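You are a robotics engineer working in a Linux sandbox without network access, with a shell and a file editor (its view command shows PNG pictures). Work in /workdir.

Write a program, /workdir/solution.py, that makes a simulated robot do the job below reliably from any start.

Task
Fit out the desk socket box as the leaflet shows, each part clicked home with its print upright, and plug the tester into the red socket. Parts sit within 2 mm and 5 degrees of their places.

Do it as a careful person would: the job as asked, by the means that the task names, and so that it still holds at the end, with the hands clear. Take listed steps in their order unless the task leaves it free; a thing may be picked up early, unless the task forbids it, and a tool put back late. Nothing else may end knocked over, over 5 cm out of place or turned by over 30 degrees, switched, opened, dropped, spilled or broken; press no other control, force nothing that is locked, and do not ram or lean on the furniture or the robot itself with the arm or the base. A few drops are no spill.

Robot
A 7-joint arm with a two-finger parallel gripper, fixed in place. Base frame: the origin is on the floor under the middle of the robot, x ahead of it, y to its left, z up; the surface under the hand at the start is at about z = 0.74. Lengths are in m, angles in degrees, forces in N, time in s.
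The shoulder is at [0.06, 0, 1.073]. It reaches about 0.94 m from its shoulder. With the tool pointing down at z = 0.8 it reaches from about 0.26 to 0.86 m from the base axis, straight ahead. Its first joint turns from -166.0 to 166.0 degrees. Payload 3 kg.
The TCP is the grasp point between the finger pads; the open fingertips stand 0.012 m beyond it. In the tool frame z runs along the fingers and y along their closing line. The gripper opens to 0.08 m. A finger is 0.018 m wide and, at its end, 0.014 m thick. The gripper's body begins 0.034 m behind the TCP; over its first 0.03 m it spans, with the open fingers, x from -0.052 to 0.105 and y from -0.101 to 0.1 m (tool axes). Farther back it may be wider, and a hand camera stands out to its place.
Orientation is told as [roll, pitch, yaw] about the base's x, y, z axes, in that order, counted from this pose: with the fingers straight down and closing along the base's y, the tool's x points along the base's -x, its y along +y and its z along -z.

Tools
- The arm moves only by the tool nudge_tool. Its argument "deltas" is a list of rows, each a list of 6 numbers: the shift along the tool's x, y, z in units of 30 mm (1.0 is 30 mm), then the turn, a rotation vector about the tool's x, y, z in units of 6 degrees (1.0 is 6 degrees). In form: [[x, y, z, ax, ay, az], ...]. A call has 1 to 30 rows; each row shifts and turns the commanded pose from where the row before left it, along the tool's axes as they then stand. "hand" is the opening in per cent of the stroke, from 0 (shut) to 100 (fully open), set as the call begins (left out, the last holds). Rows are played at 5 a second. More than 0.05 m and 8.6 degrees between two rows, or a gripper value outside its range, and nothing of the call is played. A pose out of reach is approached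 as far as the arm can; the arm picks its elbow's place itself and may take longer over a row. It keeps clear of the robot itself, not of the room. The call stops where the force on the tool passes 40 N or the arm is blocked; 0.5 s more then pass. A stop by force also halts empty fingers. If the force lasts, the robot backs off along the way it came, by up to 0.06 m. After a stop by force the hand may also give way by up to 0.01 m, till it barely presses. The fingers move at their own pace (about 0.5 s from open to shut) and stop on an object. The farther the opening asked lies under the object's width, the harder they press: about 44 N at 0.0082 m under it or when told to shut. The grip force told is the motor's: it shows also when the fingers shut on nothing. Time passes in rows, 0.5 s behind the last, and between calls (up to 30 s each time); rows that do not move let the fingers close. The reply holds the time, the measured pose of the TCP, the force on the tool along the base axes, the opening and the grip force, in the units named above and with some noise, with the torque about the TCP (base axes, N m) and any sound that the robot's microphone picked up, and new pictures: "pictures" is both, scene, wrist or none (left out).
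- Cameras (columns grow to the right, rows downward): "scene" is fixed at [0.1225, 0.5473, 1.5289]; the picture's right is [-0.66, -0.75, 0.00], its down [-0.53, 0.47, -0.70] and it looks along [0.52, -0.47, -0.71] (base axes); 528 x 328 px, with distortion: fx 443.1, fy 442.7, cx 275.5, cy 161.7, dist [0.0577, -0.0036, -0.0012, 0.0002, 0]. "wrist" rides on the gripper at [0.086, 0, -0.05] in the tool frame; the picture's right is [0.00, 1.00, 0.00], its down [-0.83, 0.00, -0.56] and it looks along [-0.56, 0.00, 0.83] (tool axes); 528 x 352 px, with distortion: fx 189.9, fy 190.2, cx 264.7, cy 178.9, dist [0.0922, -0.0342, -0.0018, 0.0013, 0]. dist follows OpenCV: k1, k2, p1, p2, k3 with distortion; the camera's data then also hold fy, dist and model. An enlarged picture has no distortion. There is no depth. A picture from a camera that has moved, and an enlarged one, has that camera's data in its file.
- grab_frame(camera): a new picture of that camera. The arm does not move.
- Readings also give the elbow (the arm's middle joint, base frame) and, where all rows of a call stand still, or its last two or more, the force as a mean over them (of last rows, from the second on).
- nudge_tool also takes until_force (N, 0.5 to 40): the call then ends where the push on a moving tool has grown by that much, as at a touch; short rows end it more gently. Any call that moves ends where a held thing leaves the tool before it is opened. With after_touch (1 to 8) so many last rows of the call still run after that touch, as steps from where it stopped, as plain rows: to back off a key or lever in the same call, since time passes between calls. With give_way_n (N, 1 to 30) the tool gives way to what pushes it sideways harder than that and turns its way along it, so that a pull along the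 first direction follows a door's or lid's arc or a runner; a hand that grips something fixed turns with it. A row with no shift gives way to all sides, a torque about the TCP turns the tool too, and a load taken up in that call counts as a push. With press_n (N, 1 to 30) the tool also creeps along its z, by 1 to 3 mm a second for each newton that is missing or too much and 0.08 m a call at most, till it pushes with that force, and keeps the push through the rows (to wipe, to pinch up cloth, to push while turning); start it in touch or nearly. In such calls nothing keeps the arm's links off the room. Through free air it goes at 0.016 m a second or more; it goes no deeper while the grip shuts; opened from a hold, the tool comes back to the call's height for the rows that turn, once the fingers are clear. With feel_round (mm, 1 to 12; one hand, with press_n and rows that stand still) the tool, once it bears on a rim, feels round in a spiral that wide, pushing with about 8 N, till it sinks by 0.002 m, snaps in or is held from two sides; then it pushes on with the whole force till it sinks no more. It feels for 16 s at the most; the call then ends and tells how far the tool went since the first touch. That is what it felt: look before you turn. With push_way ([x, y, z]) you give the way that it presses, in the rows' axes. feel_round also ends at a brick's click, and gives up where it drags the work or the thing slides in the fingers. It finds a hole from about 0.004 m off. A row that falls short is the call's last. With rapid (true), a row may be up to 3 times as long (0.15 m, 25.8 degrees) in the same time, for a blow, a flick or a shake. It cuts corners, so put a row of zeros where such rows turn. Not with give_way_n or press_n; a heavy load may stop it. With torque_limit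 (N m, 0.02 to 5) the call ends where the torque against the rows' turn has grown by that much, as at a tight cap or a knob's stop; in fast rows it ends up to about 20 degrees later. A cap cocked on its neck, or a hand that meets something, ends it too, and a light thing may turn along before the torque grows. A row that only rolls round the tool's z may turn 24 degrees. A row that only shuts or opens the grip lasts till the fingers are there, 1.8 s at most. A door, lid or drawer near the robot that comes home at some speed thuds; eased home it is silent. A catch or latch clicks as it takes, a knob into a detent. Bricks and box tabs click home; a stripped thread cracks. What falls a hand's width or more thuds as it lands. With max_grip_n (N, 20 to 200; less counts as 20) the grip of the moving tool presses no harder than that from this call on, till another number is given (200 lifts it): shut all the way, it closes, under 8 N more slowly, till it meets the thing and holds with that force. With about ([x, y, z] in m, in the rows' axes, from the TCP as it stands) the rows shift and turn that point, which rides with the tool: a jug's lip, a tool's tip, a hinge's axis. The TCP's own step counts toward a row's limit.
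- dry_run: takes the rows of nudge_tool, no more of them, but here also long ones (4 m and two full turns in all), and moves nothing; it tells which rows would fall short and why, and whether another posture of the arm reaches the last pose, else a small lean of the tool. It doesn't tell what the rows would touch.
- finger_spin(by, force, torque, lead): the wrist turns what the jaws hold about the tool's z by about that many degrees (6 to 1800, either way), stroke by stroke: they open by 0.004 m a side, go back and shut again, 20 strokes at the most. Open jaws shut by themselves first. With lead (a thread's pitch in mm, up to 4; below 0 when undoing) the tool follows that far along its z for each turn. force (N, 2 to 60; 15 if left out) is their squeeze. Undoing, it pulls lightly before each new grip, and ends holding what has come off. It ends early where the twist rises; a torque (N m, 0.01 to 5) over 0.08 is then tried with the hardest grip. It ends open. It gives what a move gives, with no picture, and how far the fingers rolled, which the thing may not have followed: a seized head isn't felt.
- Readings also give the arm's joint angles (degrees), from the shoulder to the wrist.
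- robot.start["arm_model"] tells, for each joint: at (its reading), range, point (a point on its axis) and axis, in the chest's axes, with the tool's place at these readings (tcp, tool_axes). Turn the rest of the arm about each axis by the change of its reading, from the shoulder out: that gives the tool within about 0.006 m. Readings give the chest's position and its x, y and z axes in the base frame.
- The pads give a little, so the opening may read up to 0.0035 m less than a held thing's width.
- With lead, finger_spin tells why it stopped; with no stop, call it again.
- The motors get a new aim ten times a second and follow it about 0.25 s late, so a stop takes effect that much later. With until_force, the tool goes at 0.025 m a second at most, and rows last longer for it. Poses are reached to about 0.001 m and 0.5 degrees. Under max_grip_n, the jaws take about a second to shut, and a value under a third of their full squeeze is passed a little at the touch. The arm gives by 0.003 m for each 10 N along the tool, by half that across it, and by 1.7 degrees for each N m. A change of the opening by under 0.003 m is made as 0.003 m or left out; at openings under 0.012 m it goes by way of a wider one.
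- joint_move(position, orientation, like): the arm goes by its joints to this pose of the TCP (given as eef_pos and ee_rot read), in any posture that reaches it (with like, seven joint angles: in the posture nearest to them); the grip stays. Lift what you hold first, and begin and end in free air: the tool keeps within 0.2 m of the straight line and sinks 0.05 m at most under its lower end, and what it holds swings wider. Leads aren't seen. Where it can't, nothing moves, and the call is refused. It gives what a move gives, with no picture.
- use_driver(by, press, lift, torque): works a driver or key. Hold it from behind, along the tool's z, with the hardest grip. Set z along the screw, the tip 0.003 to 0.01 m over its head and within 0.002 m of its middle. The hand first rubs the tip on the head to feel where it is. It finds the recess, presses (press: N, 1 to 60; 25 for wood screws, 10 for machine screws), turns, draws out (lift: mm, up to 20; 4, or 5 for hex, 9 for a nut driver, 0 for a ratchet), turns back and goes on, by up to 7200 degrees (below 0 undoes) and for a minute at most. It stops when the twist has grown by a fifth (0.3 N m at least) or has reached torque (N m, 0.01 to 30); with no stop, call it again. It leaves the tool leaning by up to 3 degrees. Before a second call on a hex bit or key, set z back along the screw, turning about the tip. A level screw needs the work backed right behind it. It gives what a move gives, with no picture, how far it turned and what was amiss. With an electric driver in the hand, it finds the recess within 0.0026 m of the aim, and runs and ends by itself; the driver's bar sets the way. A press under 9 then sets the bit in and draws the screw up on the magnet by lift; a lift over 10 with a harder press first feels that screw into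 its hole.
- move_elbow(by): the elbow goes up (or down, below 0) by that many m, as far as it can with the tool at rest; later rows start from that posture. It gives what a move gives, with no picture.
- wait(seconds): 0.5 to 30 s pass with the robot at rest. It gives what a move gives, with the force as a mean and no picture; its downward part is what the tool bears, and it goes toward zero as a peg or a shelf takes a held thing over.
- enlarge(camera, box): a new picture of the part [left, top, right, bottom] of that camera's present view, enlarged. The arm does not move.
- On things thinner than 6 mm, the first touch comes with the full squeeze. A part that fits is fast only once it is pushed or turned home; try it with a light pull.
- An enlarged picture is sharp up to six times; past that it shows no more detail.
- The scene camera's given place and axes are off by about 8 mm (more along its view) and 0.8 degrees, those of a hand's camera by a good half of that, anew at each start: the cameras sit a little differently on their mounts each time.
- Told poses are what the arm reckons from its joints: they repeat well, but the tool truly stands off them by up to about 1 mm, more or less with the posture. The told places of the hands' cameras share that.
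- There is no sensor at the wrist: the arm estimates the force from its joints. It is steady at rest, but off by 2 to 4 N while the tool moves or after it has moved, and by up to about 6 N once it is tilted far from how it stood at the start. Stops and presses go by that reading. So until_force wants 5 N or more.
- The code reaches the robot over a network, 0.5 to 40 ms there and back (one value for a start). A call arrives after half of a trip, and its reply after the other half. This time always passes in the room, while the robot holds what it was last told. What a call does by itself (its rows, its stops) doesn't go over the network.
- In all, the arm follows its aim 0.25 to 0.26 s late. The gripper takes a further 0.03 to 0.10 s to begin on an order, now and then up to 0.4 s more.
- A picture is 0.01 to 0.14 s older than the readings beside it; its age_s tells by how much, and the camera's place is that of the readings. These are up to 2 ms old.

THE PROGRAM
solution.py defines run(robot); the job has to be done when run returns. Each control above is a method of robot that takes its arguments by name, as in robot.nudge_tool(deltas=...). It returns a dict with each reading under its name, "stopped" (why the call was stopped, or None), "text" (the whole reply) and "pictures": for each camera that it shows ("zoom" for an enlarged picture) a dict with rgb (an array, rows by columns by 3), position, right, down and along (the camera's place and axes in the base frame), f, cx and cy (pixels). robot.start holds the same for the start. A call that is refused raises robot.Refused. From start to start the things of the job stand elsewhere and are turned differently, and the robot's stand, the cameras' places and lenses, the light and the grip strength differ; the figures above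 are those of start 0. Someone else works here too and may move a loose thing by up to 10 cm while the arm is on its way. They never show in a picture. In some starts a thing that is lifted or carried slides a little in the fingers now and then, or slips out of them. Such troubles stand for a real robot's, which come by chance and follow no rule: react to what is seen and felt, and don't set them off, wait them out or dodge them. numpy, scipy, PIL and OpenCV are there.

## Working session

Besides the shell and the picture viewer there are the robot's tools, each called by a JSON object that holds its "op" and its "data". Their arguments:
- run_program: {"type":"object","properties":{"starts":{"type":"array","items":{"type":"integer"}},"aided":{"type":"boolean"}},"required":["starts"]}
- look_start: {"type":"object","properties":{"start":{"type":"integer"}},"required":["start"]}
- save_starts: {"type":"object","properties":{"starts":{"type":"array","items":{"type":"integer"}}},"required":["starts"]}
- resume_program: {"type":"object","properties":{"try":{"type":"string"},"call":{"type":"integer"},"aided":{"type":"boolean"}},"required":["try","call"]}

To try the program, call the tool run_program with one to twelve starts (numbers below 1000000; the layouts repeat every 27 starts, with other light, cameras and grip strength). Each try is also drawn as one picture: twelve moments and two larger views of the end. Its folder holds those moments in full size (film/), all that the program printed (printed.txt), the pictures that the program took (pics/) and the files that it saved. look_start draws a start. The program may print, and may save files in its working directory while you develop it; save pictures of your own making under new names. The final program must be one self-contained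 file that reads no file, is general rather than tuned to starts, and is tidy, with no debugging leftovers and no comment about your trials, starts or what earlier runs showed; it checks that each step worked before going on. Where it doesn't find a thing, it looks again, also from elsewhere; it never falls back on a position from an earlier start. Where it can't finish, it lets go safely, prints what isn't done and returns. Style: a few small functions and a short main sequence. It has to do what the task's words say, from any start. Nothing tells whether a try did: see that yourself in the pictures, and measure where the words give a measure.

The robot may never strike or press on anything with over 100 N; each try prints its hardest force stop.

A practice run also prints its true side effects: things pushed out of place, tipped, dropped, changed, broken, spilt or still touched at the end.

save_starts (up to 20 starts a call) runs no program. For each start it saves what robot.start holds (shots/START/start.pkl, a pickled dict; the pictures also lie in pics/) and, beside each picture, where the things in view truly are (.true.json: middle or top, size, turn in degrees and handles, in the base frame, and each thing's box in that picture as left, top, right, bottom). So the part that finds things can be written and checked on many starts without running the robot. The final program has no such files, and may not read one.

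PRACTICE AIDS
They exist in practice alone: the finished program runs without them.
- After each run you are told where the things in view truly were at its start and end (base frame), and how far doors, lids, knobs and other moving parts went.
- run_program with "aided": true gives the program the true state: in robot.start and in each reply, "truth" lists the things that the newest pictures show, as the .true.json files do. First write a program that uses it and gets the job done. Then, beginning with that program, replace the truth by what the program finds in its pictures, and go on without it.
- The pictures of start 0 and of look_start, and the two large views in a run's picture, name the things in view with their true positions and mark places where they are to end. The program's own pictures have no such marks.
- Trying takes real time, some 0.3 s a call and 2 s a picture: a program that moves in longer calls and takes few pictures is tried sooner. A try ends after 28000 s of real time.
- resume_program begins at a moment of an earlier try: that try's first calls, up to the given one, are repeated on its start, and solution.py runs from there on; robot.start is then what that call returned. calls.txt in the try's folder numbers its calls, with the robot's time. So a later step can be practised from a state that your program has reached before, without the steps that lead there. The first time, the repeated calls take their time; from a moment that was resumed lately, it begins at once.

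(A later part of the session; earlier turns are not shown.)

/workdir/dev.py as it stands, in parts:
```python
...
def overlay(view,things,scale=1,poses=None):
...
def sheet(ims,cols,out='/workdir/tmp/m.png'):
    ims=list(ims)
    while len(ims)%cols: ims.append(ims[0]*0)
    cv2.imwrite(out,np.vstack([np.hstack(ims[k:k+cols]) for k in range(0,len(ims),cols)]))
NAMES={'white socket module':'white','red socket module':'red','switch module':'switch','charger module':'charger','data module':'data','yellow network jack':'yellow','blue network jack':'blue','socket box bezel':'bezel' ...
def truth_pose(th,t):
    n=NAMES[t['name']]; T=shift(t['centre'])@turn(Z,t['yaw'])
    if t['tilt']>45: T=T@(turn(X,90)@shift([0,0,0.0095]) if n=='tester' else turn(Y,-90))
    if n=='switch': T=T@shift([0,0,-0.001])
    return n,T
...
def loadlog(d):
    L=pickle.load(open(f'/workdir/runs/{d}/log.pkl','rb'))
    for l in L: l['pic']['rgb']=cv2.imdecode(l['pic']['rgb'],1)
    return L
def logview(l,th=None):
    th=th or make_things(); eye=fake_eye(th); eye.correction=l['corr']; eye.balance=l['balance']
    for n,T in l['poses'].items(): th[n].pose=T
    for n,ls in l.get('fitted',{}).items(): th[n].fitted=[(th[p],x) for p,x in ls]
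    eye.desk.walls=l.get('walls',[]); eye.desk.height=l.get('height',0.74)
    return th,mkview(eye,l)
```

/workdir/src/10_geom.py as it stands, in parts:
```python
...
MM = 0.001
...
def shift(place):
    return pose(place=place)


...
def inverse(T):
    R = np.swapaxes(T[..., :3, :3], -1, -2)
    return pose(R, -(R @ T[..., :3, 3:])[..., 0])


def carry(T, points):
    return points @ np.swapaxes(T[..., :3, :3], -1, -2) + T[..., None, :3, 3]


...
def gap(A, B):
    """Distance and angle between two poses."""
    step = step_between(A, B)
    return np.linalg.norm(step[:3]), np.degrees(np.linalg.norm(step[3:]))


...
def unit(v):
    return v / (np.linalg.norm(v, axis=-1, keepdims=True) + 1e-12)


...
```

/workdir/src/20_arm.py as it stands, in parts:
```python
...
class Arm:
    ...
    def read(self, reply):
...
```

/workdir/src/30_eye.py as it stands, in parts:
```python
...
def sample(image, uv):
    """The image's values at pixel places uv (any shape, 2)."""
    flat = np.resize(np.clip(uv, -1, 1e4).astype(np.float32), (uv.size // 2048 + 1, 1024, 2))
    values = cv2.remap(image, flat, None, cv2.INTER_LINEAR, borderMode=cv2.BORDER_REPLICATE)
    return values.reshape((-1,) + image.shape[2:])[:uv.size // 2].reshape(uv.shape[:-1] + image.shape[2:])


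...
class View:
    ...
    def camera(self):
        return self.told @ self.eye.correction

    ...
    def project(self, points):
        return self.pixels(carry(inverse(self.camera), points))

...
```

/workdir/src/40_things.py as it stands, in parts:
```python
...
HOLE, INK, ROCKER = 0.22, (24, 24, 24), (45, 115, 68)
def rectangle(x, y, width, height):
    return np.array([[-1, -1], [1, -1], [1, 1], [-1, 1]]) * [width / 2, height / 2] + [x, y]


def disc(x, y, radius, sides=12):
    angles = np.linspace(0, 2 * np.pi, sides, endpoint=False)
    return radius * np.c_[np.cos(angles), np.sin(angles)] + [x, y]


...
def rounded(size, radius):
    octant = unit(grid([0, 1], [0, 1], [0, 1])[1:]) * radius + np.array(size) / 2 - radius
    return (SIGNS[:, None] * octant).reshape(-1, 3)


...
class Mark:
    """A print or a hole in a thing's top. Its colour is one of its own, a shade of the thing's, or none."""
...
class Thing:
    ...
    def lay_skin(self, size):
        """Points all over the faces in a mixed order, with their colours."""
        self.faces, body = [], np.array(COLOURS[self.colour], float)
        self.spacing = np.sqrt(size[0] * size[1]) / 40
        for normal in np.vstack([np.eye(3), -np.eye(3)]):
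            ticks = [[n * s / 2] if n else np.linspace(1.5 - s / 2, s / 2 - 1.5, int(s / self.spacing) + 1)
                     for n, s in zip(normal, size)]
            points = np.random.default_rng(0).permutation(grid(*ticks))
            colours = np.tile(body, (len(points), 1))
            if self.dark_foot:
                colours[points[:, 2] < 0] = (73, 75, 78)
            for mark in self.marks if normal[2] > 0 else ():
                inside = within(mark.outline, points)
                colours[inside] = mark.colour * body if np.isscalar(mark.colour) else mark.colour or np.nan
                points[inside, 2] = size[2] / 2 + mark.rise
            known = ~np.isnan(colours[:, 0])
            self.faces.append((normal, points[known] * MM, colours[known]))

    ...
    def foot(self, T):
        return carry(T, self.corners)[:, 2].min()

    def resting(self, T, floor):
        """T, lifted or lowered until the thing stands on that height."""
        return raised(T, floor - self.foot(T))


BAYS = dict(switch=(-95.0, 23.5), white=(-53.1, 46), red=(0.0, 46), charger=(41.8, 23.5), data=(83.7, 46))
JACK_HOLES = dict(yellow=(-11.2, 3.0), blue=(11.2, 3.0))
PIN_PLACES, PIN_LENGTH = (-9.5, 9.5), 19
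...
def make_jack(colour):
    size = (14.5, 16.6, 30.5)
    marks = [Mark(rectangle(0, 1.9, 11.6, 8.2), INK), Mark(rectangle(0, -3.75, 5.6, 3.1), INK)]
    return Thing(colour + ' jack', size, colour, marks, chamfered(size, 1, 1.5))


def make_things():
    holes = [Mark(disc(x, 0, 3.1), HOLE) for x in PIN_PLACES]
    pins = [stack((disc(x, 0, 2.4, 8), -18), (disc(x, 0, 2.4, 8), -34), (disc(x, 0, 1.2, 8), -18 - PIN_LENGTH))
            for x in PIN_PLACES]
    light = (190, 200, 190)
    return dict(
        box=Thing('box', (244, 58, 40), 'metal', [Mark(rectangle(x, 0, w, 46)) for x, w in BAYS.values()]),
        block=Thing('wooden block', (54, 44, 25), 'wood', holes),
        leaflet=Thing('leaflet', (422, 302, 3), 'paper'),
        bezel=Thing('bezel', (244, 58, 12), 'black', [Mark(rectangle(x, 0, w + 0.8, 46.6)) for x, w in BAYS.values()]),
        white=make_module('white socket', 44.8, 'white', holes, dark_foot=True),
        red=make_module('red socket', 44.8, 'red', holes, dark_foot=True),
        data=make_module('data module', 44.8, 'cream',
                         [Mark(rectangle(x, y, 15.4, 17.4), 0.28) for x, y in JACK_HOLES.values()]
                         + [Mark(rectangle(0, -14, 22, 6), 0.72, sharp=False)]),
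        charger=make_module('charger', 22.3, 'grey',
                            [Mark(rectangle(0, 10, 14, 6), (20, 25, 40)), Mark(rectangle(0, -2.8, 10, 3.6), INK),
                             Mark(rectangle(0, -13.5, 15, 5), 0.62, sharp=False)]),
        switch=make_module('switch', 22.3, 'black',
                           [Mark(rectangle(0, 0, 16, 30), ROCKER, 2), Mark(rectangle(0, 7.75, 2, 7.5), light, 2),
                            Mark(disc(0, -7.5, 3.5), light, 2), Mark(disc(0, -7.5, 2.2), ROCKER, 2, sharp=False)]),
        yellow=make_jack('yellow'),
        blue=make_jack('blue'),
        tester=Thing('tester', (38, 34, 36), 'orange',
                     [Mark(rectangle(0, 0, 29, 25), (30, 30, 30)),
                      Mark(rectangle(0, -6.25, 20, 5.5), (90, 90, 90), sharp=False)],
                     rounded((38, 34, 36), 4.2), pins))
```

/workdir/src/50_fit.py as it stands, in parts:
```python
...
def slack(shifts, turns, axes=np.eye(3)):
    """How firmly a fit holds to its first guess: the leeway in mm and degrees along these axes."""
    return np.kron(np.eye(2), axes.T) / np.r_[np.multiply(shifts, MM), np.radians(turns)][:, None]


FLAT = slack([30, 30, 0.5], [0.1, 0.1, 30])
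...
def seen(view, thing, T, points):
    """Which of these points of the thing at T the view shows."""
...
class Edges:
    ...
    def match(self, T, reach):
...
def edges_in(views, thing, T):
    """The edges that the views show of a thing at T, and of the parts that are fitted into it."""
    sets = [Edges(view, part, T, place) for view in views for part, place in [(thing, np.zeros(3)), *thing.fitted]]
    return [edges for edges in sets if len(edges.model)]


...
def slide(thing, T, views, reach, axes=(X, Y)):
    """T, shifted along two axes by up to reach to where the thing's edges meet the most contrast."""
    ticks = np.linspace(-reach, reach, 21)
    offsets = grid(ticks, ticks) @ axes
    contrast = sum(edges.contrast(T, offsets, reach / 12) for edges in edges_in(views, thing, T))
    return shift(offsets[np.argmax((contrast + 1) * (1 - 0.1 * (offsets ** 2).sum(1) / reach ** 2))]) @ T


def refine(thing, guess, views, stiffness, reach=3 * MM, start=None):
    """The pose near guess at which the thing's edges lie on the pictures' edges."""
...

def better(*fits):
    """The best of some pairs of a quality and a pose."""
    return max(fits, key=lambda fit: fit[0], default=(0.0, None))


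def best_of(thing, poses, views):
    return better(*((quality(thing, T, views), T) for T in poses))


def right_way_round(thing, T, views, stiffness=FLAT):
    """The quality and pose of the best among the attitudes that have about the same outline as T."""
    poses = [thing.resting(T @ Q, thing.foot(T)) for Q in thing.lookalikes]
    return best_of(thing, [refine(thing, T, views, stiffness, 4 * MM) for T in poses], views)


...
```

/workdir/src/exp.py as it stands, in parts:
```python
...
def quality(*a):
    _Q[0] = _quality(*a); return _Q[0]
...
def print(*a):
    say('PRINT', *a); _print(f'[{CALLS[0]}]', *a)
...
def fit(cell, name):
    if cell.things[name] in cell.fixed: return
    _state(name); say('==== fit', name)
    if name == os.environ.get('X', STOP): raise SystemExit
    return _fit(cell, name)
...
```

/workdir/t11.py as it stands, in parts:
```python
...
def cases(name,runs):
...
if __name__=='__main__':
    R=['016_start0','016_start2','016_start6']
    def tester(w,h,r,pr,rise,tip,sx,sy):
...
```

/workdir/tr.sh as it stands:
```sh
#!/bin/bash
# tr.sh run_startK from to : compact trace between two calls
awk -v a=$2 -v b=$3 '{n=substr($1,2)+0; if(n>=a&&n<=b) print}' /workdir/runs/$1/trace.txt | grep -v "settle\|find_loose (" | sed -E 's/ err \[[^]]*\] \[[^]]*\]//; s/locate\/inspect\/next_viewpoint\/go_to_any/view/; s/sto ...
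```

```bash
cd /workdir && python3 - <<'E'
def sub(f,a,b):
    s=open(f).read(); assert s.count(a)>=1,(f,a); open(f,'w').write(s.replace(a,b))
f='/workdir/src/40_things.py'
sub(f,"44.8","45")
sub(f,"(54, 44, 25), 'wood', holes)","(54, 44, 26), 'wood', [Mark(disc(x, 0, 3.05), HOLE) for x in PIN_PLACES])")
sub(f,"holes = [Mark(disc(x, 0, 3.1), HOLE)","holes = [Mark(disc(x, 0, 2.7), HOLE)")
sub(f,"rectangle(x, y, 15.4, 17.4)","rectangle(x, y, 15.1, 17.4)")
sub(f,"size = (14.5, 16.6, 30.5)\n    marks = [Mark(rectangle(0, 1.9, 11.6, 8.2), INK), Mark(rectangle(0, -3.75, 5.6, 3.1), INK)]","size = (14.5, 16.5, 30.5)\n    marks = [Mark(rectangle(0, 1.6, 11.4, 8), INK), Mark(rectangle(0, -4, 5.6, 3.1), INK)]")
sub(f,"Mark(rectangle(0, 10, 14, 6), (20, 25, 40)), Mark(rectangle(0, -2.8, 10, 3.6), INK)","Mark(rectangle(0, 10, 14, 5.7), (20, 25, 40)), Mark(rectangle(0, -2.7, 8.8, 3.5), INK)")
sub(f,"rectangle(0, 0, 16, 30), ROCKER","rectangle(0, 0, 15.5, 30), ROCKER")
sub(f,"""                     [Mark(rectangle(0, 0, 29, 25), (30, 30, 30)),
                      Mark(rectangle(0, -6.25, 20, 5.5), (90, 90, 90), sharp=False)],
                     rounded((38, 34, 36), 4.2), pins))""","""                     [Mark(rectangle(0, 0, 28, 24), (40, 42, 44), 0.15),
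                      Mark(rectangle(0, -6.25, 20, 5.5), (100, 100, 100), sharp=False),
                      *(Mark(disc(x, 5, 2.3), (95, 42, 40), sharp=False) for x in (-8, 0, 8))],
                     rounded((38, 34, 36), 4.8), pins))""")
E
cat > t13.py <<'E'
from t11 import *
import collections
R=['016_start0','016_start2','016_start6']
def resid(name,C):
    acc=collections.defaultdict(list)
    for th,v,T,r,k in C:
        t=th[name]; t.fitted=[]; T=refine(t,T,[v],slack([5,5,2],[1,1,5]),2*MM)
        for e in edges_in([v],t,T):
            e.match(T,MM); P=carry(T,e.model[:,0])
            for i in np.flatnonzero(e.found):
                p,d=e.model[i,0],e.model[i,1]
                if abs(d[2])>0.5 or abs(p[2]-t.half[2])>1e-4: continue
                ax=0 if abs(d[1])>0.9 else 1
                g=(v.project((P[i]+T[:3,ax]*MM)[None])[0]-v.project(P[i][None])[0])@e.across[i]
                if abs(g)*e.pixel/MM>0.5: acc['xy'[ax],round(p[ax]*1000,1)].append(e.offset[i]/g)
    print(name,' '.join(f'{k[0]}{k[1]}:{np.median(a):+.2f}({np.percentile(a,75)-np.percentile(a,25):.1f})' for k,a in sorted(acc.items())))
resid('bezel',cases('bezel',R))
C=[]
for r in R:
    L=loadlog(r)
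    for l in L[2:6]:
        l=dict(l,corr=L[8]['corr']); th,v=logview(l); C.append((th,v,L[8]['poses']['box'],r,0))
resid('box',C)
E
python3 t13.py
```

```text
bezel x-122.0:+0.12(0.4) x-107.2:+0.05(0.3) x-82.8:-0.25(1.0) x-76.5:-0.06(0.3) x-29.7:-0.15(0.5) x-23.4:+0.12(0.5) x23.4:-0.07(0.3) x29.6:+0.05(0.3) x54.0:+0.03(0.5) x60.3:-0.04(0.6) x107.1:+0.00(0.3) x122.0:+0.04(0.2) y-29.0:+0.02(0.2) y-23.3:-0.02(0.4) y23.3:+0.01(0.4) y29.0:-0.02(0.2)
box x-122.0:-0.03(0.3) x-106.8:+0.10(0.2) x-83.2:-0.38(0.7) x-76.1:-0.04(0.3) x-30.1:+0.03(0.4) x-23.0:+0.06(0.4) x23.0:+0.03(0.2) x30.0:+0.18(0.4) x53.6:-0.01(0.2) x60.7:-0.06(0.4) x106.7:-0.09(0.3) x122.0:+0.07(0.2) y-29.0:+0.04(0.1) y-23.0:-0.10(0.3) y23.0:-0.03(0.5) y29.0:-0.03(0.2)
```

```bash
cd /workdir && grep -hE "^\[[0-9]+\] check_hold" runs/016_start*/trace.txt runs/015_start[124]/trace.txt | sed -E 's/^\[[0-9]+\] check_hold //; s/ z 0.*q/ q/; s/ \(.*//; s/ yaw [^ ]*//' | sort | awk '{printf "%s%s", $0, (NR%3? " | ":"\n")}' | sed 's/tilt //g'; ./tr.sh 016_start2 300 312; ./tr.sh 016_start2 50 66
```

```text
bezel: d[-0.4 1.5 -0.7] 0.4/1 q0.76 | bezel: d[-0.8 -0.4 -0.1] 0.5/0 q0.86 | bezel: d[-0.8 0.7 -0.6] 0.0/0 q0.77
bezel: d[-0.9 0.3 -0.8] 0.3/0 q0.83 | bezel: d[-0.9 0.6 -0.5] 0.5/0 q0.83 | bezel: d[-1.2 0.6 -0.6] 0.3/0 q0.83
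bezel: d[-1.4 0.1 0.3] 0.7/1 q0.83 | bezel: d[0.1 -1. -1.1] 0.9/1 q0.77 | bezel: d[0.5 -0.9 -1.] 0.3/0 q0.80
bezel: d[0.9 -0.9 -1.2] 0.3/0 q0.80 | blue: d[-0.1 0.6 -0.3] 1.0/1 q0.74 | blue: d[-0.7 1. 0.2] 89.7/90 q0.69
blue: d[-1. 0.5 0.1] 1.1/1 q0.75 | blue: d[-1.1 1.8 0.3] 5.2/0 q0.75 | blue: d[-1.2 1.2 -0.4] 4.9/1 q0.76
blue: d[-1.3 0.8 0.4] 3.4/0 q0.80 | blue: d[0. -0.5 0.6] 1.5/1 q0.78 | blue: d[0.6 -0.5 -0.7] 1.2/0 q0.75
blue: d[0.6 -0.8 -0.9] 2.2/0 q0.84 | blue: d[0.7 -0.6 -0.7] 89.8/90 q0.80 | charger: d[-0. 1.1 -1.] 0.3/0 q0.79
charger: d[-0.2 -0.5 -0.4] 90.2/90 q0.79 | charger: d[-0.5 0.8 0.6] 0.2/1 q0.77 | charger: d[-0.6 0.5 0.5] 0.2/1 q0.76
charger: d[-0.7 -0.4 0.5] 0.3/0 q0.83 | charger: d[-0.8 0.2 -0.3] 1.7/0 q0.85 | charger: d[-0.8 0.4 -0.2] 0.6/1 q0.78
charger: d[-0.8 1.5 -0.4] 0.3/0 q0.81 | charger: d[-0.9 0.2 -0.6] 0.5/0 q0.82 | charger: d[-1. 1.7 0.4] 90.0/90 q0.75
charger: d[0. -0. 0.6] 0.4/1 q0.76 | charger: d[0.4 1.2 1.4] 90.3/91 q0.69 | charger: d[0.5 -0.6 -1.1] 0.9/1 q0.79
charger: d[0.9 0.2 -0.2] 0.3/0 q0.84 | data: d[-0.4 0.3 0.6] 0.2/0 q0.77 | data: d[-0.7 1.2 -1.2] 0.7/0 q0.75
data: d[-0.8 1.2 -0.1] 0.4/1 q0.75 | data: d[-0.9 0.9 1.2] 0.3/0 q0.75 | data: d[-1.2 1.2 -0.4] 0.9/1 q0.75
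data: d[-1.3 0.9 -0.4] 0.3/1 q0.75 | data: d[-1.4 0.8 -0.1] 0.4/1 q0.75 | data: d[0.1 1.1 -0.5] 0.2/0 q0.76
data: d[0.4 1. 0.8] 0.5/1 q0.76 | data: d[0.6 -0.3 -1.] 0.1/0 q0.70 | red: d[-0.1 0.6 -1.] 0.4/1 q0.72
red: d[-0.2 0.1 -1.5] 0.4/0 q0.72 | red: d[-0.2 1.6 1.1] 0.4/0 q0.77 | red: d[-0.6 0.5 0.3] 0.9/0 q0.75
red: d[-1.3 0.8 0.6] 0.6/0 q0.76 | red: d[-1.6 0.7 -0.4] 0.2/0 q0.75 | red: d[0.3 -0.6 -1.] 0.8/0 q0.84
switch: d[-0. 0.3 -0.5] 0.4/0 q0.78 | switch: d[-0.1 -0.3 -2.] 0.1/1 q0.77 | switch: d[-0.1 0.1 -0.9] 90.0/90 q0.72
switch: d[-0.1 1. -2.] 0.3/1 q0.78 | switch: d[-0.3 0.5 -1.3] 0.3/1 q0.79 | switch: d[-0.5 -0.2 -0.2] 1.0/0 q0.84
switch: d[-0.5 0.6 -1.1] 0.3/1 q0.85 | switch: d[-0.5 0.7 -0.5] 0.2/0 q0.78 | switch: d[-0.5 1.2 -2.4] 0.4/1 q0.77
switch: d[-0.6 1.5 -1.7] 0.4/1 q0.78 | switch: d[-0.7 -0.3 -1.6] 0.5/0 q0.85 | switch: d[-0.7 0.7 -0.7] 0.4/1 q0.79
switch: d[-0.9 0.6 -0.7] 0.6/0 q0.78 | switch: d[-0.9 1. -1.8] 0.2/1 q0.78 | switch: d[-0.9 1.7 -1.6] 0.3/0 q0.84
switch: d[0.1 -0.2 -1.2] 0.2/1 q0.77 | switch: d[0.1 1.2 -1.6] 0.3/1 q0.79 | switch: d[0.2 0.4 0.2] 89.3/89 q0.61
switch: d[0.2 0.9 -1.1] 91.3/91 q0.59 | switch: d[0.5 -0.1 -1.9] 0.2/1 q0.77 | switch: d[0.5 0.2 -1.9] 0.2/1 q0.77
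switch: d[0.6 -0.3 -1.6] 0.2/0 q0.78 | switch: d[0.8 -0.6 -2.] 0.6/0 q0.73 | switch: d[1.1 0.1 -1.3] 0.7/1 q0.84
tester: d[-0.1 1.2 -0.4] 1.8/1 q0.75 | tester: d[-0.1 1.3 -0.9] 0.5/1 q0.75 | tester: d[-0.2 1.5 -1.] 1.7/0 q0.75
tester: d[-0.3 2.3 -1.] 1.9/1 q0.74 | tester: d[-0.7 3.2 -0.1] 2.0/6 q0.75 | tester: d[-0.8 1. -1.8] 0.7/2 q0.69
tester: d[-0.8 1.2 -0.7] 1.2/0 q0.75 | tester: d[-0.8 1.3 -0.3] 2.1/1 q0.75 | tester: d[-0.8 1.9 -0.1] 1.4/1 q0.75
tester: d[-1.2 -0.3 -1.5] 3.0/0 q0.64 | tester: d[-1.2 1.6 -1.2] 1.8/1 q0.71 | tester: d[-1.3 -0.3 -1.4] 2.4/1 q0.65
tester: d[-1.3 0.5 -2.2] 1.9/1 q0.64 | tester: d[-1.4 0.1 -2.] 1.7/1 q0.66 | tester: d[-1.5 0.6 0.1] 0.4/2 q0.83
tester: d[-1.5 1.3 0.1] 1.1/0 q0.69 | tester: d[-1.7 0.5 -0.2] 0.5/2 q0.82 | tester: d[-1.8 0.2 0.2] 2.7/1 q0.82
tester: d[-2.1 0.5 0.] 0.4/2 q0.81 | tester: d[0. 2. 0.1] 0.3/1 q0.77 | tester: d[0.1 -0.4 0.3] 0.7/3 q0.80
tester: d[0.1 -1.2 -0.6] 90.6/90 q0.65 | tester: d[0.2 1.1 -0.6] 1.5/0 q0.74 | tester: d[0.3 1.1 -0.9] 1.7/0 q0.75
tester: d[0.3 1.7 -0.4] 0.4/1 q0.76 | tester: d[0.3 2.5 0.1] 4.9/1 q0.75 | tester: d[0.4 -0.4 -0.1] 2.2/1 q0.80
white: d[-0. 0.5 -0.1] 0.2/0 q0.71 | white: d[-0.3 0.8 -0.3] 0.6/0 q0.75 | white: d[-0.7 -0. 0.] 0.3/0 q0.75
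white: d[-0.7 -0.2 0.1] 0.5/0 q0.75 | white: d[0.1 1.5 0.8] 0.2/0 q0.75 | white: d[0.5 1.1 -0.9] 0.1/0 q0.73
white: d[0.6 0.7 1.1] 0.1/0 q0.73 | white: d[0.7 -0.2 -0.6] 0.2/0 q0.74 | white: d[0.8 0.3 -0.6] 0.6/0 q0.75
yellow: d[-0.3 0.6 -0.9] 0.7/1 q0.75 | yellow: d[-0.7 1.2 0.5] 1.4/1 q0.74 | yellow: d[-0.8 -1.4 0.] 1.1/1 q0.76
yellow: d[-0.9 -0.2 -4.2] 117.3/90 q0.69 | yellow: d[-0.9 1.1 -1.] 0.5/1 q0.67 | yellow: d[-1. -0.1 -0.2] 0.1/0 q0.76
yellow: d[-1.2 0.3 -1.7] 90.2/90 q0.66 | yellow: d[-1.3 1.1 -0.5] 1.1/0 q0.75 | yellow: d[-1.6 -0.3 0.9] 0.7/1 q0.76
yellow: d[0.7 -0.1 -1.2] 1.5/1 q0.81 | yellow: d[0.7 0.2 -0.6] 0.9/0 q0.72 | yellow: d[0.8 -0.7 0.1] 90.6/90 q0.55
[300] take/travel/swing t406 [506.5 -430.4 836.3] F [0.1 0.2 1.7] w34.7 
[301] take/travel t407 [506.8 -430.5 807.8] F [0. 0. 0.5] w34.7 
[302] pic 67 measure
[302] measure yellow: d[-0.4 1.2 0.4] tilt 90.0/90 yaw -49.0/-90.0 z 0.747 q0.84 moved [-0.1 -0.1 0.1]
[304] take/sink t410 [506.7 -430.8 757.8] F [-0.1 0.8 2.3] w34.7 
[305] take/grip t411 [506.7 -430.8 757.8] F [0. 0.8 2.2] w15.8 
[306] take t412 [506.7 -430.5 788.1] F [-0.4 0. -0.6] w15.8 
[307] set_down/line_up/travel t413 [506.3 -430.2 841.9] F [-0.2 -0.8 -0.3] w15.8 
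[308] set_down/line_up/travel/swing t416 [448.4 -431.2 842.6] F [1.5 -0.1 -0.8] w15.8 
[309] set_down/line_up/travel t417 [448.4 -431.4 770.] F [-0.4 1. 1.8] w15.8 
[310] pic 68 check_hold
[310] PRINT Setback: the yellow jack is not in the fingers as it was taken.
[311] recover/grip t418 [448. -431. 769.6] F [-0.3 0.9 2.1] w15.8 
[312] recover/travel t419 [447.8 -430.7 841.9] F [0.1 1.6 -1.2] w15.8 
[50] pic 15 recheck
[51] pic 16 inspect
[51] inspect white: d[-1.3 0.3 0.8] tilt 0.1/0 yaw -8.1/172.0 z 0.761 q0.89
[51] plan white socket cost 1.4 grip [0. 0. 18.] span 45 tilts 30 30 goal [0.384 0.481 0.761]
[52] take/grip t86 [830.7 280.9 880.] F [-0.3 0.7 -0.1] w62.6 
[53] take/travel/swing t88 [868.7 310.1 839.7] F [0.3 1.9 0.5] w62.6 
[54] take/travel t89 [869.3 310. 831.] F [-0.3 1.5 0.6] w62.6 
[55] pic 17 measure
[55] measure white: d[10.6 24.2 0.7] tilt 0.2/0 yaw -8.6/172.0 z 0.761 q0.60 moved [-3.1 0.9 -0.1]
[60] take/sink t94 [866.2 311.6 797.2] F [1. 2.2 1.6] w62.6 the force on the tool changed by as much a
[60] PRINT Setback: the fingers met something on the way to the white socket.
[61] recover/let_go t95 [866.3 311.6 797.2] F [1. 2.3 1.4] w62.6 
[62] recover/let_go/grip t96 [866.3 311.6 797.2] F [1.2 2.3 0.7] w72.5 
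[63] recover/let_go t98 [866. 311.4 836.8] F [-0.2 2. 0.6] w72.5 
[64] view/travel t98 [866. 311.3 838.9] F [-0.1 2.3 0.3] w72.5 
[65] view/travel/swing t101 [829.4 280.4 880.9] F [0.8 1.1 1.4] w72.5 
[66] pic 18 recheck
[66] find_loose white: d[-1.3 -0.4 1.1] tilt 0.1/0 yaw -7.9/172.0 z 0.761
```

```bash
cd /workdir && grep -hE "check_hold (yellow|blue).*(/9[01] |5.2/0|4.9/1)" -B1 runs/016_start*/trace.txt | cut -c1-100; grep -lE "117.3" runs/016_start*/trace.txt; cat > showm.py <<'E'
# showm.py "[(run,pic),...]" cols scale [raw]
from dev import *
import sys,functools
loadlog=functools.cache(loadlog); ims=[]; sc=float(sys.argv[3])
for r,k in eval(sys.argv[1]):
    L=loadlog(r); l=L[k]; nxt=L[min(k+1,len(L)-1)]; th,v=logview(l)
    if not 'measure' in l['tag']:
        for n,T in nxt['poses'].items():
            if T is not None and not (nxt['held'] and not l['held']): th[n].pose=T
    im=overlay(v,list(th.values()) if len(sys.argv)<5 else [])
    cv2.putText(im,f"{r} {k} {l['tag'].split('/')[-3]}",(4,14),0,0.5,(0,255,255),1); ims.append(cv2.resize(im,None,fx=sc,fy=sc,interpolation=cv2.INTER_AREA))
sheet(ims,int(sys.argv[2]))
E
```

```text
[399] pic 83 check_hold
[399] check_hold blue: d[-0.7 1. 0.2] tilt 89.7/90 yaw 2.1/-108.0 z 0.758 grip [-10.9 -0.9 -3.6] q0.
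--
[286] pic 64 check_hold
[286] check_hold yellow: d[-0.9 -0.2 -4.2] tilt 117.3/90 yaw 89.8/31.0 z 0.758 grip [12.4 0.8 -9.6] 
--
[429] pic 92 check_hold
[429] check_hold blue: d[-1.1 1.8 0.3] tilt 5.2/0 yaw -89.6/-90.0 z 0.819 grip [4.3 1.2 20.7] q0.75 
--
[370] pic 70 check_hold
[370] check_hold yellow: d[-1.2 0.3 -1.7] tilt 90.2/90 yaw -60.2/-53.0 z 0.759 grip [11.4 -2.5 -0.4]
--
[534] pic 100 check_hold
[534] check_hold blue: d[-1.2 1.2 -0.4] tilt 4.9/1 yaw -60.7/-61.0 z 0.791 grip [9.4 -0.2 13.8] q0.7
runs/016_start2/trace.txt
```

```bash
cd /workdir && python3 showm.py "[('016_start2',64),('016_start2',68),('016_start2',92),('016_start6',70),('016_start6',100),('016_start0',83)]" 3 0.95; ./tr.sh 016_start2 266 300 | grep -v travel
```

```text
[268] pic 60 recheck
[269] pic 61 inspect
[271] pic 62 inspect
[271] inspect yellow: d[0.2 0.8 0.3] tilt 90.0/90 yaw 24.0/-127.0 z 0.747 q0.73
[271] plan yellow jack cost 2.0 grip [10.2 0. -3.8] span 17 tilts 0 0 goal [0.506 -0.431 0.747]
[272] take/grip t373 [594.5 -135.7 869.4] F [1.3 2. 0.1] w35.0 
[275] pic 63 measure
[275] measure yellow: d[-0.9 0.9 1.1] tilt 90.0/90 yaw -115.6/-127.0 z 0.747 q0.92 moved [-1.1 0. 0.7]
[280] take/sink t381 [602.3 -133.8 758.5] F [-0.6 0. 1.3] w35.0 
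[281] take/grip t382 [602.2 -133.7 758.2] F [-0.6 0.1 1.2] w15.8 
[282] take t383 [602.1 -134. 788.5] F [-0.6 -0.2 -0.5] w15.8 
[286] pic 64 check_hold
[286] check_hold yellow: d[-0.9 -0.2 -4.2] tilt 117.3/90 yaw 89.8/31.0 z 0.758 grip [12.4 0.8 -9.6] q0.69
[291] set_down/sink t393 [506.9 -440.4 761.] F [0. 0.3 0.7] w15.8 the force on the tool changed by as much a
[292] set_down/let_go t393 [506.9 -440.4 761.] F [-0.1 0.3 0.6] w15.8 
[293] set_down/let_go/grip t394 [506.9 -440.4 761.] F [-0.1 0.2 0.5] w25.7 
[294] set_down/let_go t396 [507.3 -440.4 800.4] F [-0.9 -0.9 -1.7] w25.7 
[297] pic 65 recheck
[298] pic 66 inspect
[298] inspect yellow: d[-0.3 1.3 0.4] tilt 90.0/90 yaw -90.1/-90.0 z 0.747 q0.88
[298] plan yellow jack cost 1.0 grip [-10.2 0. 0.] span 17 tilts -0 0 goal [0.448 -0.431 0.747]
[299] take/grip t405 [498.9 -420.1 868.8] F [-0.6 0. -0.2] w34.7 
```

View /workdir/tmp/m.png

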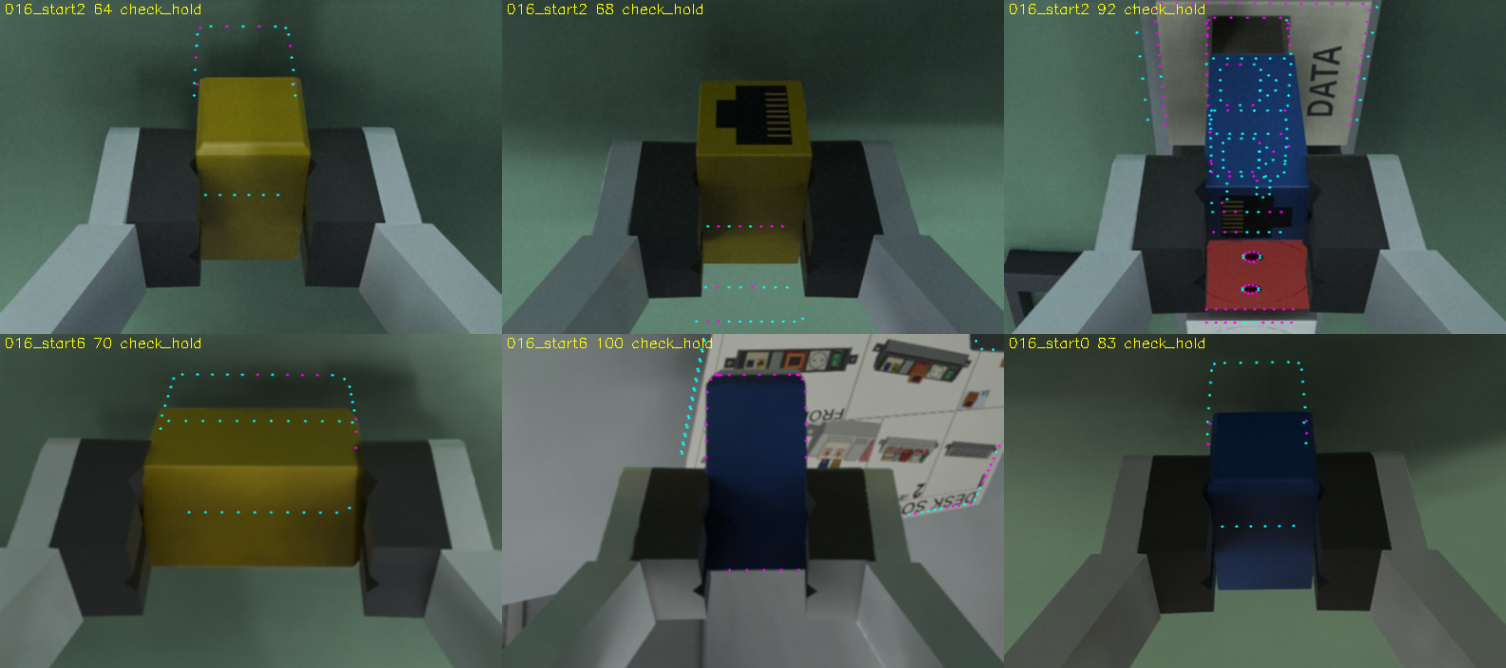

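```bash
cd /workdir && python3 - <<'E'
from dev import *
L=loadlog('016_start2'); ims=[]
for k in (61,62,63,66,67,68):
    th,v=logview(L[k]); T=L[k+1]['poses']['yellow'] if k!=68 else L[k]['tool']@inverse(L[k]['grip'])
    if k in (63,67): T=L[k]['poses']['yellow']
    print(k,T[:3,2].round(2),T[:3,0].round(2),round(quality(th['yellow'],T,[v]),2)); ims.append(overlay(v,[th['yellow']],1,[T]))
sheet(ims,3)
E
```

```text
61 [-0.59 -0.81  0.  ] [0. 0. 1.] 0.87
62 [ 0.61  0.79 -0.  ] [0. 0. 1.] 0.72
63 [ 0.61  0.79 -0.  ] [0. 0. 1.] 0.68
66 [ 0.01 -1.    0.  ] [-0. -0. -1.] 0.88
67 [ 0.01 -1.    0.  ] [-0. -0. -1.] 0.84
68 [1. 0. 0.] [ 0. -0. -1.] 0.31
```

View /workdir/tmp/m.png

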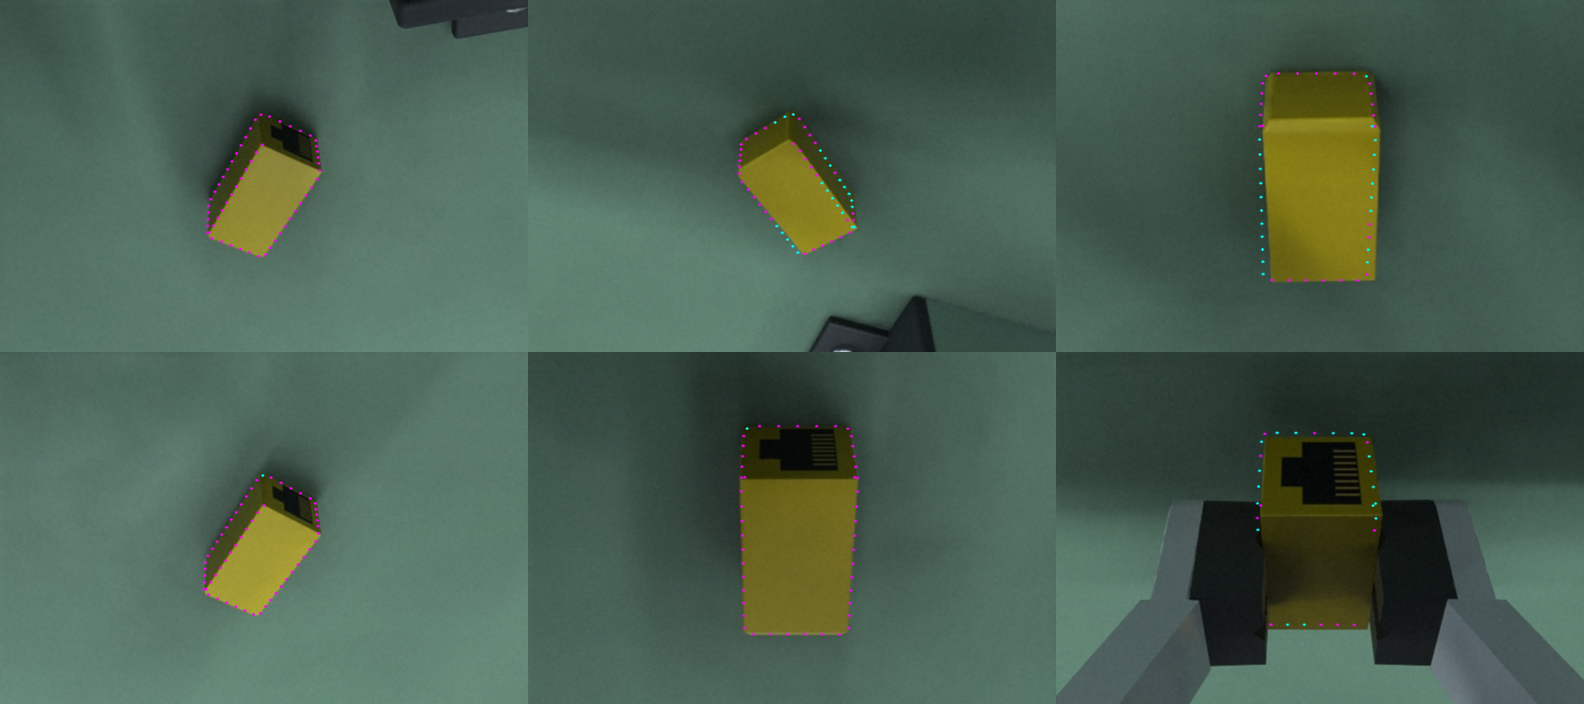

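```bash
cd /workdir && python3 - <<'E'
def sub(f,a,b):
    s=open(f).read(); assert s.count(a)>=1,(f,a); open(f,'w').write(s.replace(a,b))
f='/workdir/src/50_fit.py'
sub(f,'''def better(*fits):''','''def print_match(thing, T, views):
    """Above 0 if the views show the print as it would be at T, below 0 if they show that it is not there."""
    _, points, colours = thing.faces[2]
    points, evidence = carry(T, points), []
    for view in views:
        facing, shown = T[:3, 2] @ unit(view.camera[:3, 3] - points[0]), seen(view, thing, T, points)
        if facing > 0.15 and shown.mean() > 0.5:
            drawn, found = np.log(colours[shown] + 20), np.log(sample(view.image, view.project(points[shown])) + 5)
            drawn, found = drawn - drawn.mean(0), found - found.mean(0)
            correlation = (drawn * found).mean() / np.sqrt((drawn.var() + 1e-6) * (found.var() + 0.05 ** 2))
            evidence.append((correlation - 0.2) * min(1, facing / 0.5))
    return max(evidence, key=abs, default=0)


def better(*fits):''')
sub(f,'''    return best_of(thing, [refine(thing, T, views, stiffness, 4 * MM) for T in poses], views)
''','''    fits = [best_of(thing, [refine(thing, T, views, stiffness, 4 * MM)], views) for T in poses]
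    return max(fits, key=lambda fit: fit[0] * (1 + 0.7 * print_match(thing, fit[1], views)))
''')
sub('/workdir/src/40_things.py',"np.linspace(1.5 - s / 2, s / 2 - 1.5, int(s / self.spacing) + 1)","np.linspace(inset - s / 2, s / 2 - inset, int(s / self.spacing) + 1)")
sub('/workdir/src/40_things.py',"        self.spacing = np.sqrt(size[0] * size[1]) / 40\n","        self.spacing, inset = np.sqrt(size[0] * size[1]) / 40, min(1.5, size.max() / 32)\n")
sub('/workdir/src/40_things.py',"switch=(-95.0, 23.5), white=(-53.1, 46), red=(0.0, 46), charger=(41.8, 23.5)","switch=(-95.1, 23.3), white=(-53.1, 46), red=(0.0, 46), charger=(41.8, 23.4)")
E
cat > t14.py <<'E'
# attitude decisions on logged inspect pictures
from dev import *
import sys
bad=n=0; marg=collections.defaultdict(list); fails=[]
for r in sys.argv[1:]:
    L=loadlog(r); first={}
    for l in L:
        for t in l['truth'] or []:
            if t['name'] in NAMES: first.setdefault(t['name'],t)
    for k,l in enumerate(L[:-1]):
        if not l['tag'].endswith('inspect/look/enlarge'): continue
        th,v=logview(l)
        for t in l['truth']:
            if t['name'] not in NAMES or t['tilt'] not in (0,90): continue
            if t['tilt']==90 and (abs(t['yaw']-first[t['name']]['yaw'])>1 or first[t['name']]['tilt']!=90): continue
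            name,P=truth_pose(th,t); thing=th[name]
            if name=='tester' and t['tilt']==0: P=P@shift([0,0,0.0095])
            if thing.pose is None or gap(P,thing.pose)[0]>0.006 or abs(v.project(P[None,:3,3])[0]/v.size-0.5).max()>0.1: continue
            T0=refine(thing,slide(thing,thing.pose,[v],6*MM),[v],FLAT)
            fits=[best_of(thing,[refine(thing,thing.resting(T0@Q,thing.foot(T0)),[v],FLAT,4*MM)],[v]) for Q in thing.lookalikes]
            keys=np.array([q*(1+0.7*print_match(thing,T,[v])) for q,T in fits])
            vis=P[:3,2]@unit(v.camera[:3,3]-P[:3,3]-P[:3,2]*thing.half[2])
            if vis>0.35: ok=np.array([T[:3,2]@P[:3,2]>0.9 and (abs(T[:3,0]@P[:3,0]) if thing.dark_foot else T[:3,0]@P[:3,0])>0.9 for q,T in fits])
            else: ok=np.array([T[:3,2]@unit(v.camera[:3,3]-T[:3,3]-T[:3,2]*thing.half[2])<0.35 for q,T in fits])
            if ok.all() or not ok.any(): continue
            m=keys[ok].max()-keys[~ok].max(); marg[name,t['tilt'],vis>0.35].append(m)
            if m<0.03: fails.append((r,k,name,round(m,3),round(vis,2)))
for k,a in sorted(marg.items()): print(k,np.sort(a).round(2)[:12],len(a))
print(fails)
E
python3 t14.py 016_start0 016_start2 016_start6 015_start1 015_start2 015_start4 015_start5
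```

```text
('bezel', 0, np.True_) [0.08 0.08] 2
('blue', 0, np.True_) [0.09 0.1  0.13 0.14 0.18 0.21] 6
('blue', 90, np.False_) [0.12 0.14 0.15 0.17 0.19] 5
('blue', 90, np.True_) [-0.01  0.01  0.05  0.07] 4
('charger', 0, np.True_) [0.41 0.42 0.43 0.43 0.44 0.45] 6
('charger', 90, np.False_) [0.19] 1
('charger', 90, np.True_) [0.32 0.32 0.36 0.38 0.39 0.45] 6
('data', 0, np.True_) [0.37 0.37 0.43 0.43 0.44 0.46 0.47 0.53 0.54 0.63] 10
('red', 0, np.True_) [0.58 0.58 0.62 0.63 0.63 0.64 0.68] 7
('switch', 0, np.True_) [0.12 0.14 0.15 0.15 0.15] 5
('switch', 90, np.False_) [0.38 0.42] 2
('switch', 90, np.True_) [0.04 0.09 0.14 0.16] 4
('tester', 0, np.True_) [0.1  0.11 0.11 0.12 0.13 0.14 0.14 0.14 0.14] 9
('tester', 90, np.False_) [0.39] 1
('tester', 90, np.True_) [0.09 0.11 0.12 0.12] 4
('white', 0, np.True_) [0.54 0.57 0.57 0.58 0.61 0.61 0.61 0.62 0.62 0.63 0.65] 11
('yellow', 0, np.True_) [0.1  0.11 0.12 0.12 0.13 0.17 0.21] 7
('yellow', 90, np.False_) [0.14 0.14 0.24] 3
('yellow', 90, np.True_) [0.06 0.08 0.09 0.11] 4
[('016_start0', 73, 'blue', np.float64(-0.008), np.float64(0.42)), ('016_start0', 80, 'blue', np.float64(0.014), np.float64(0.42))]
```

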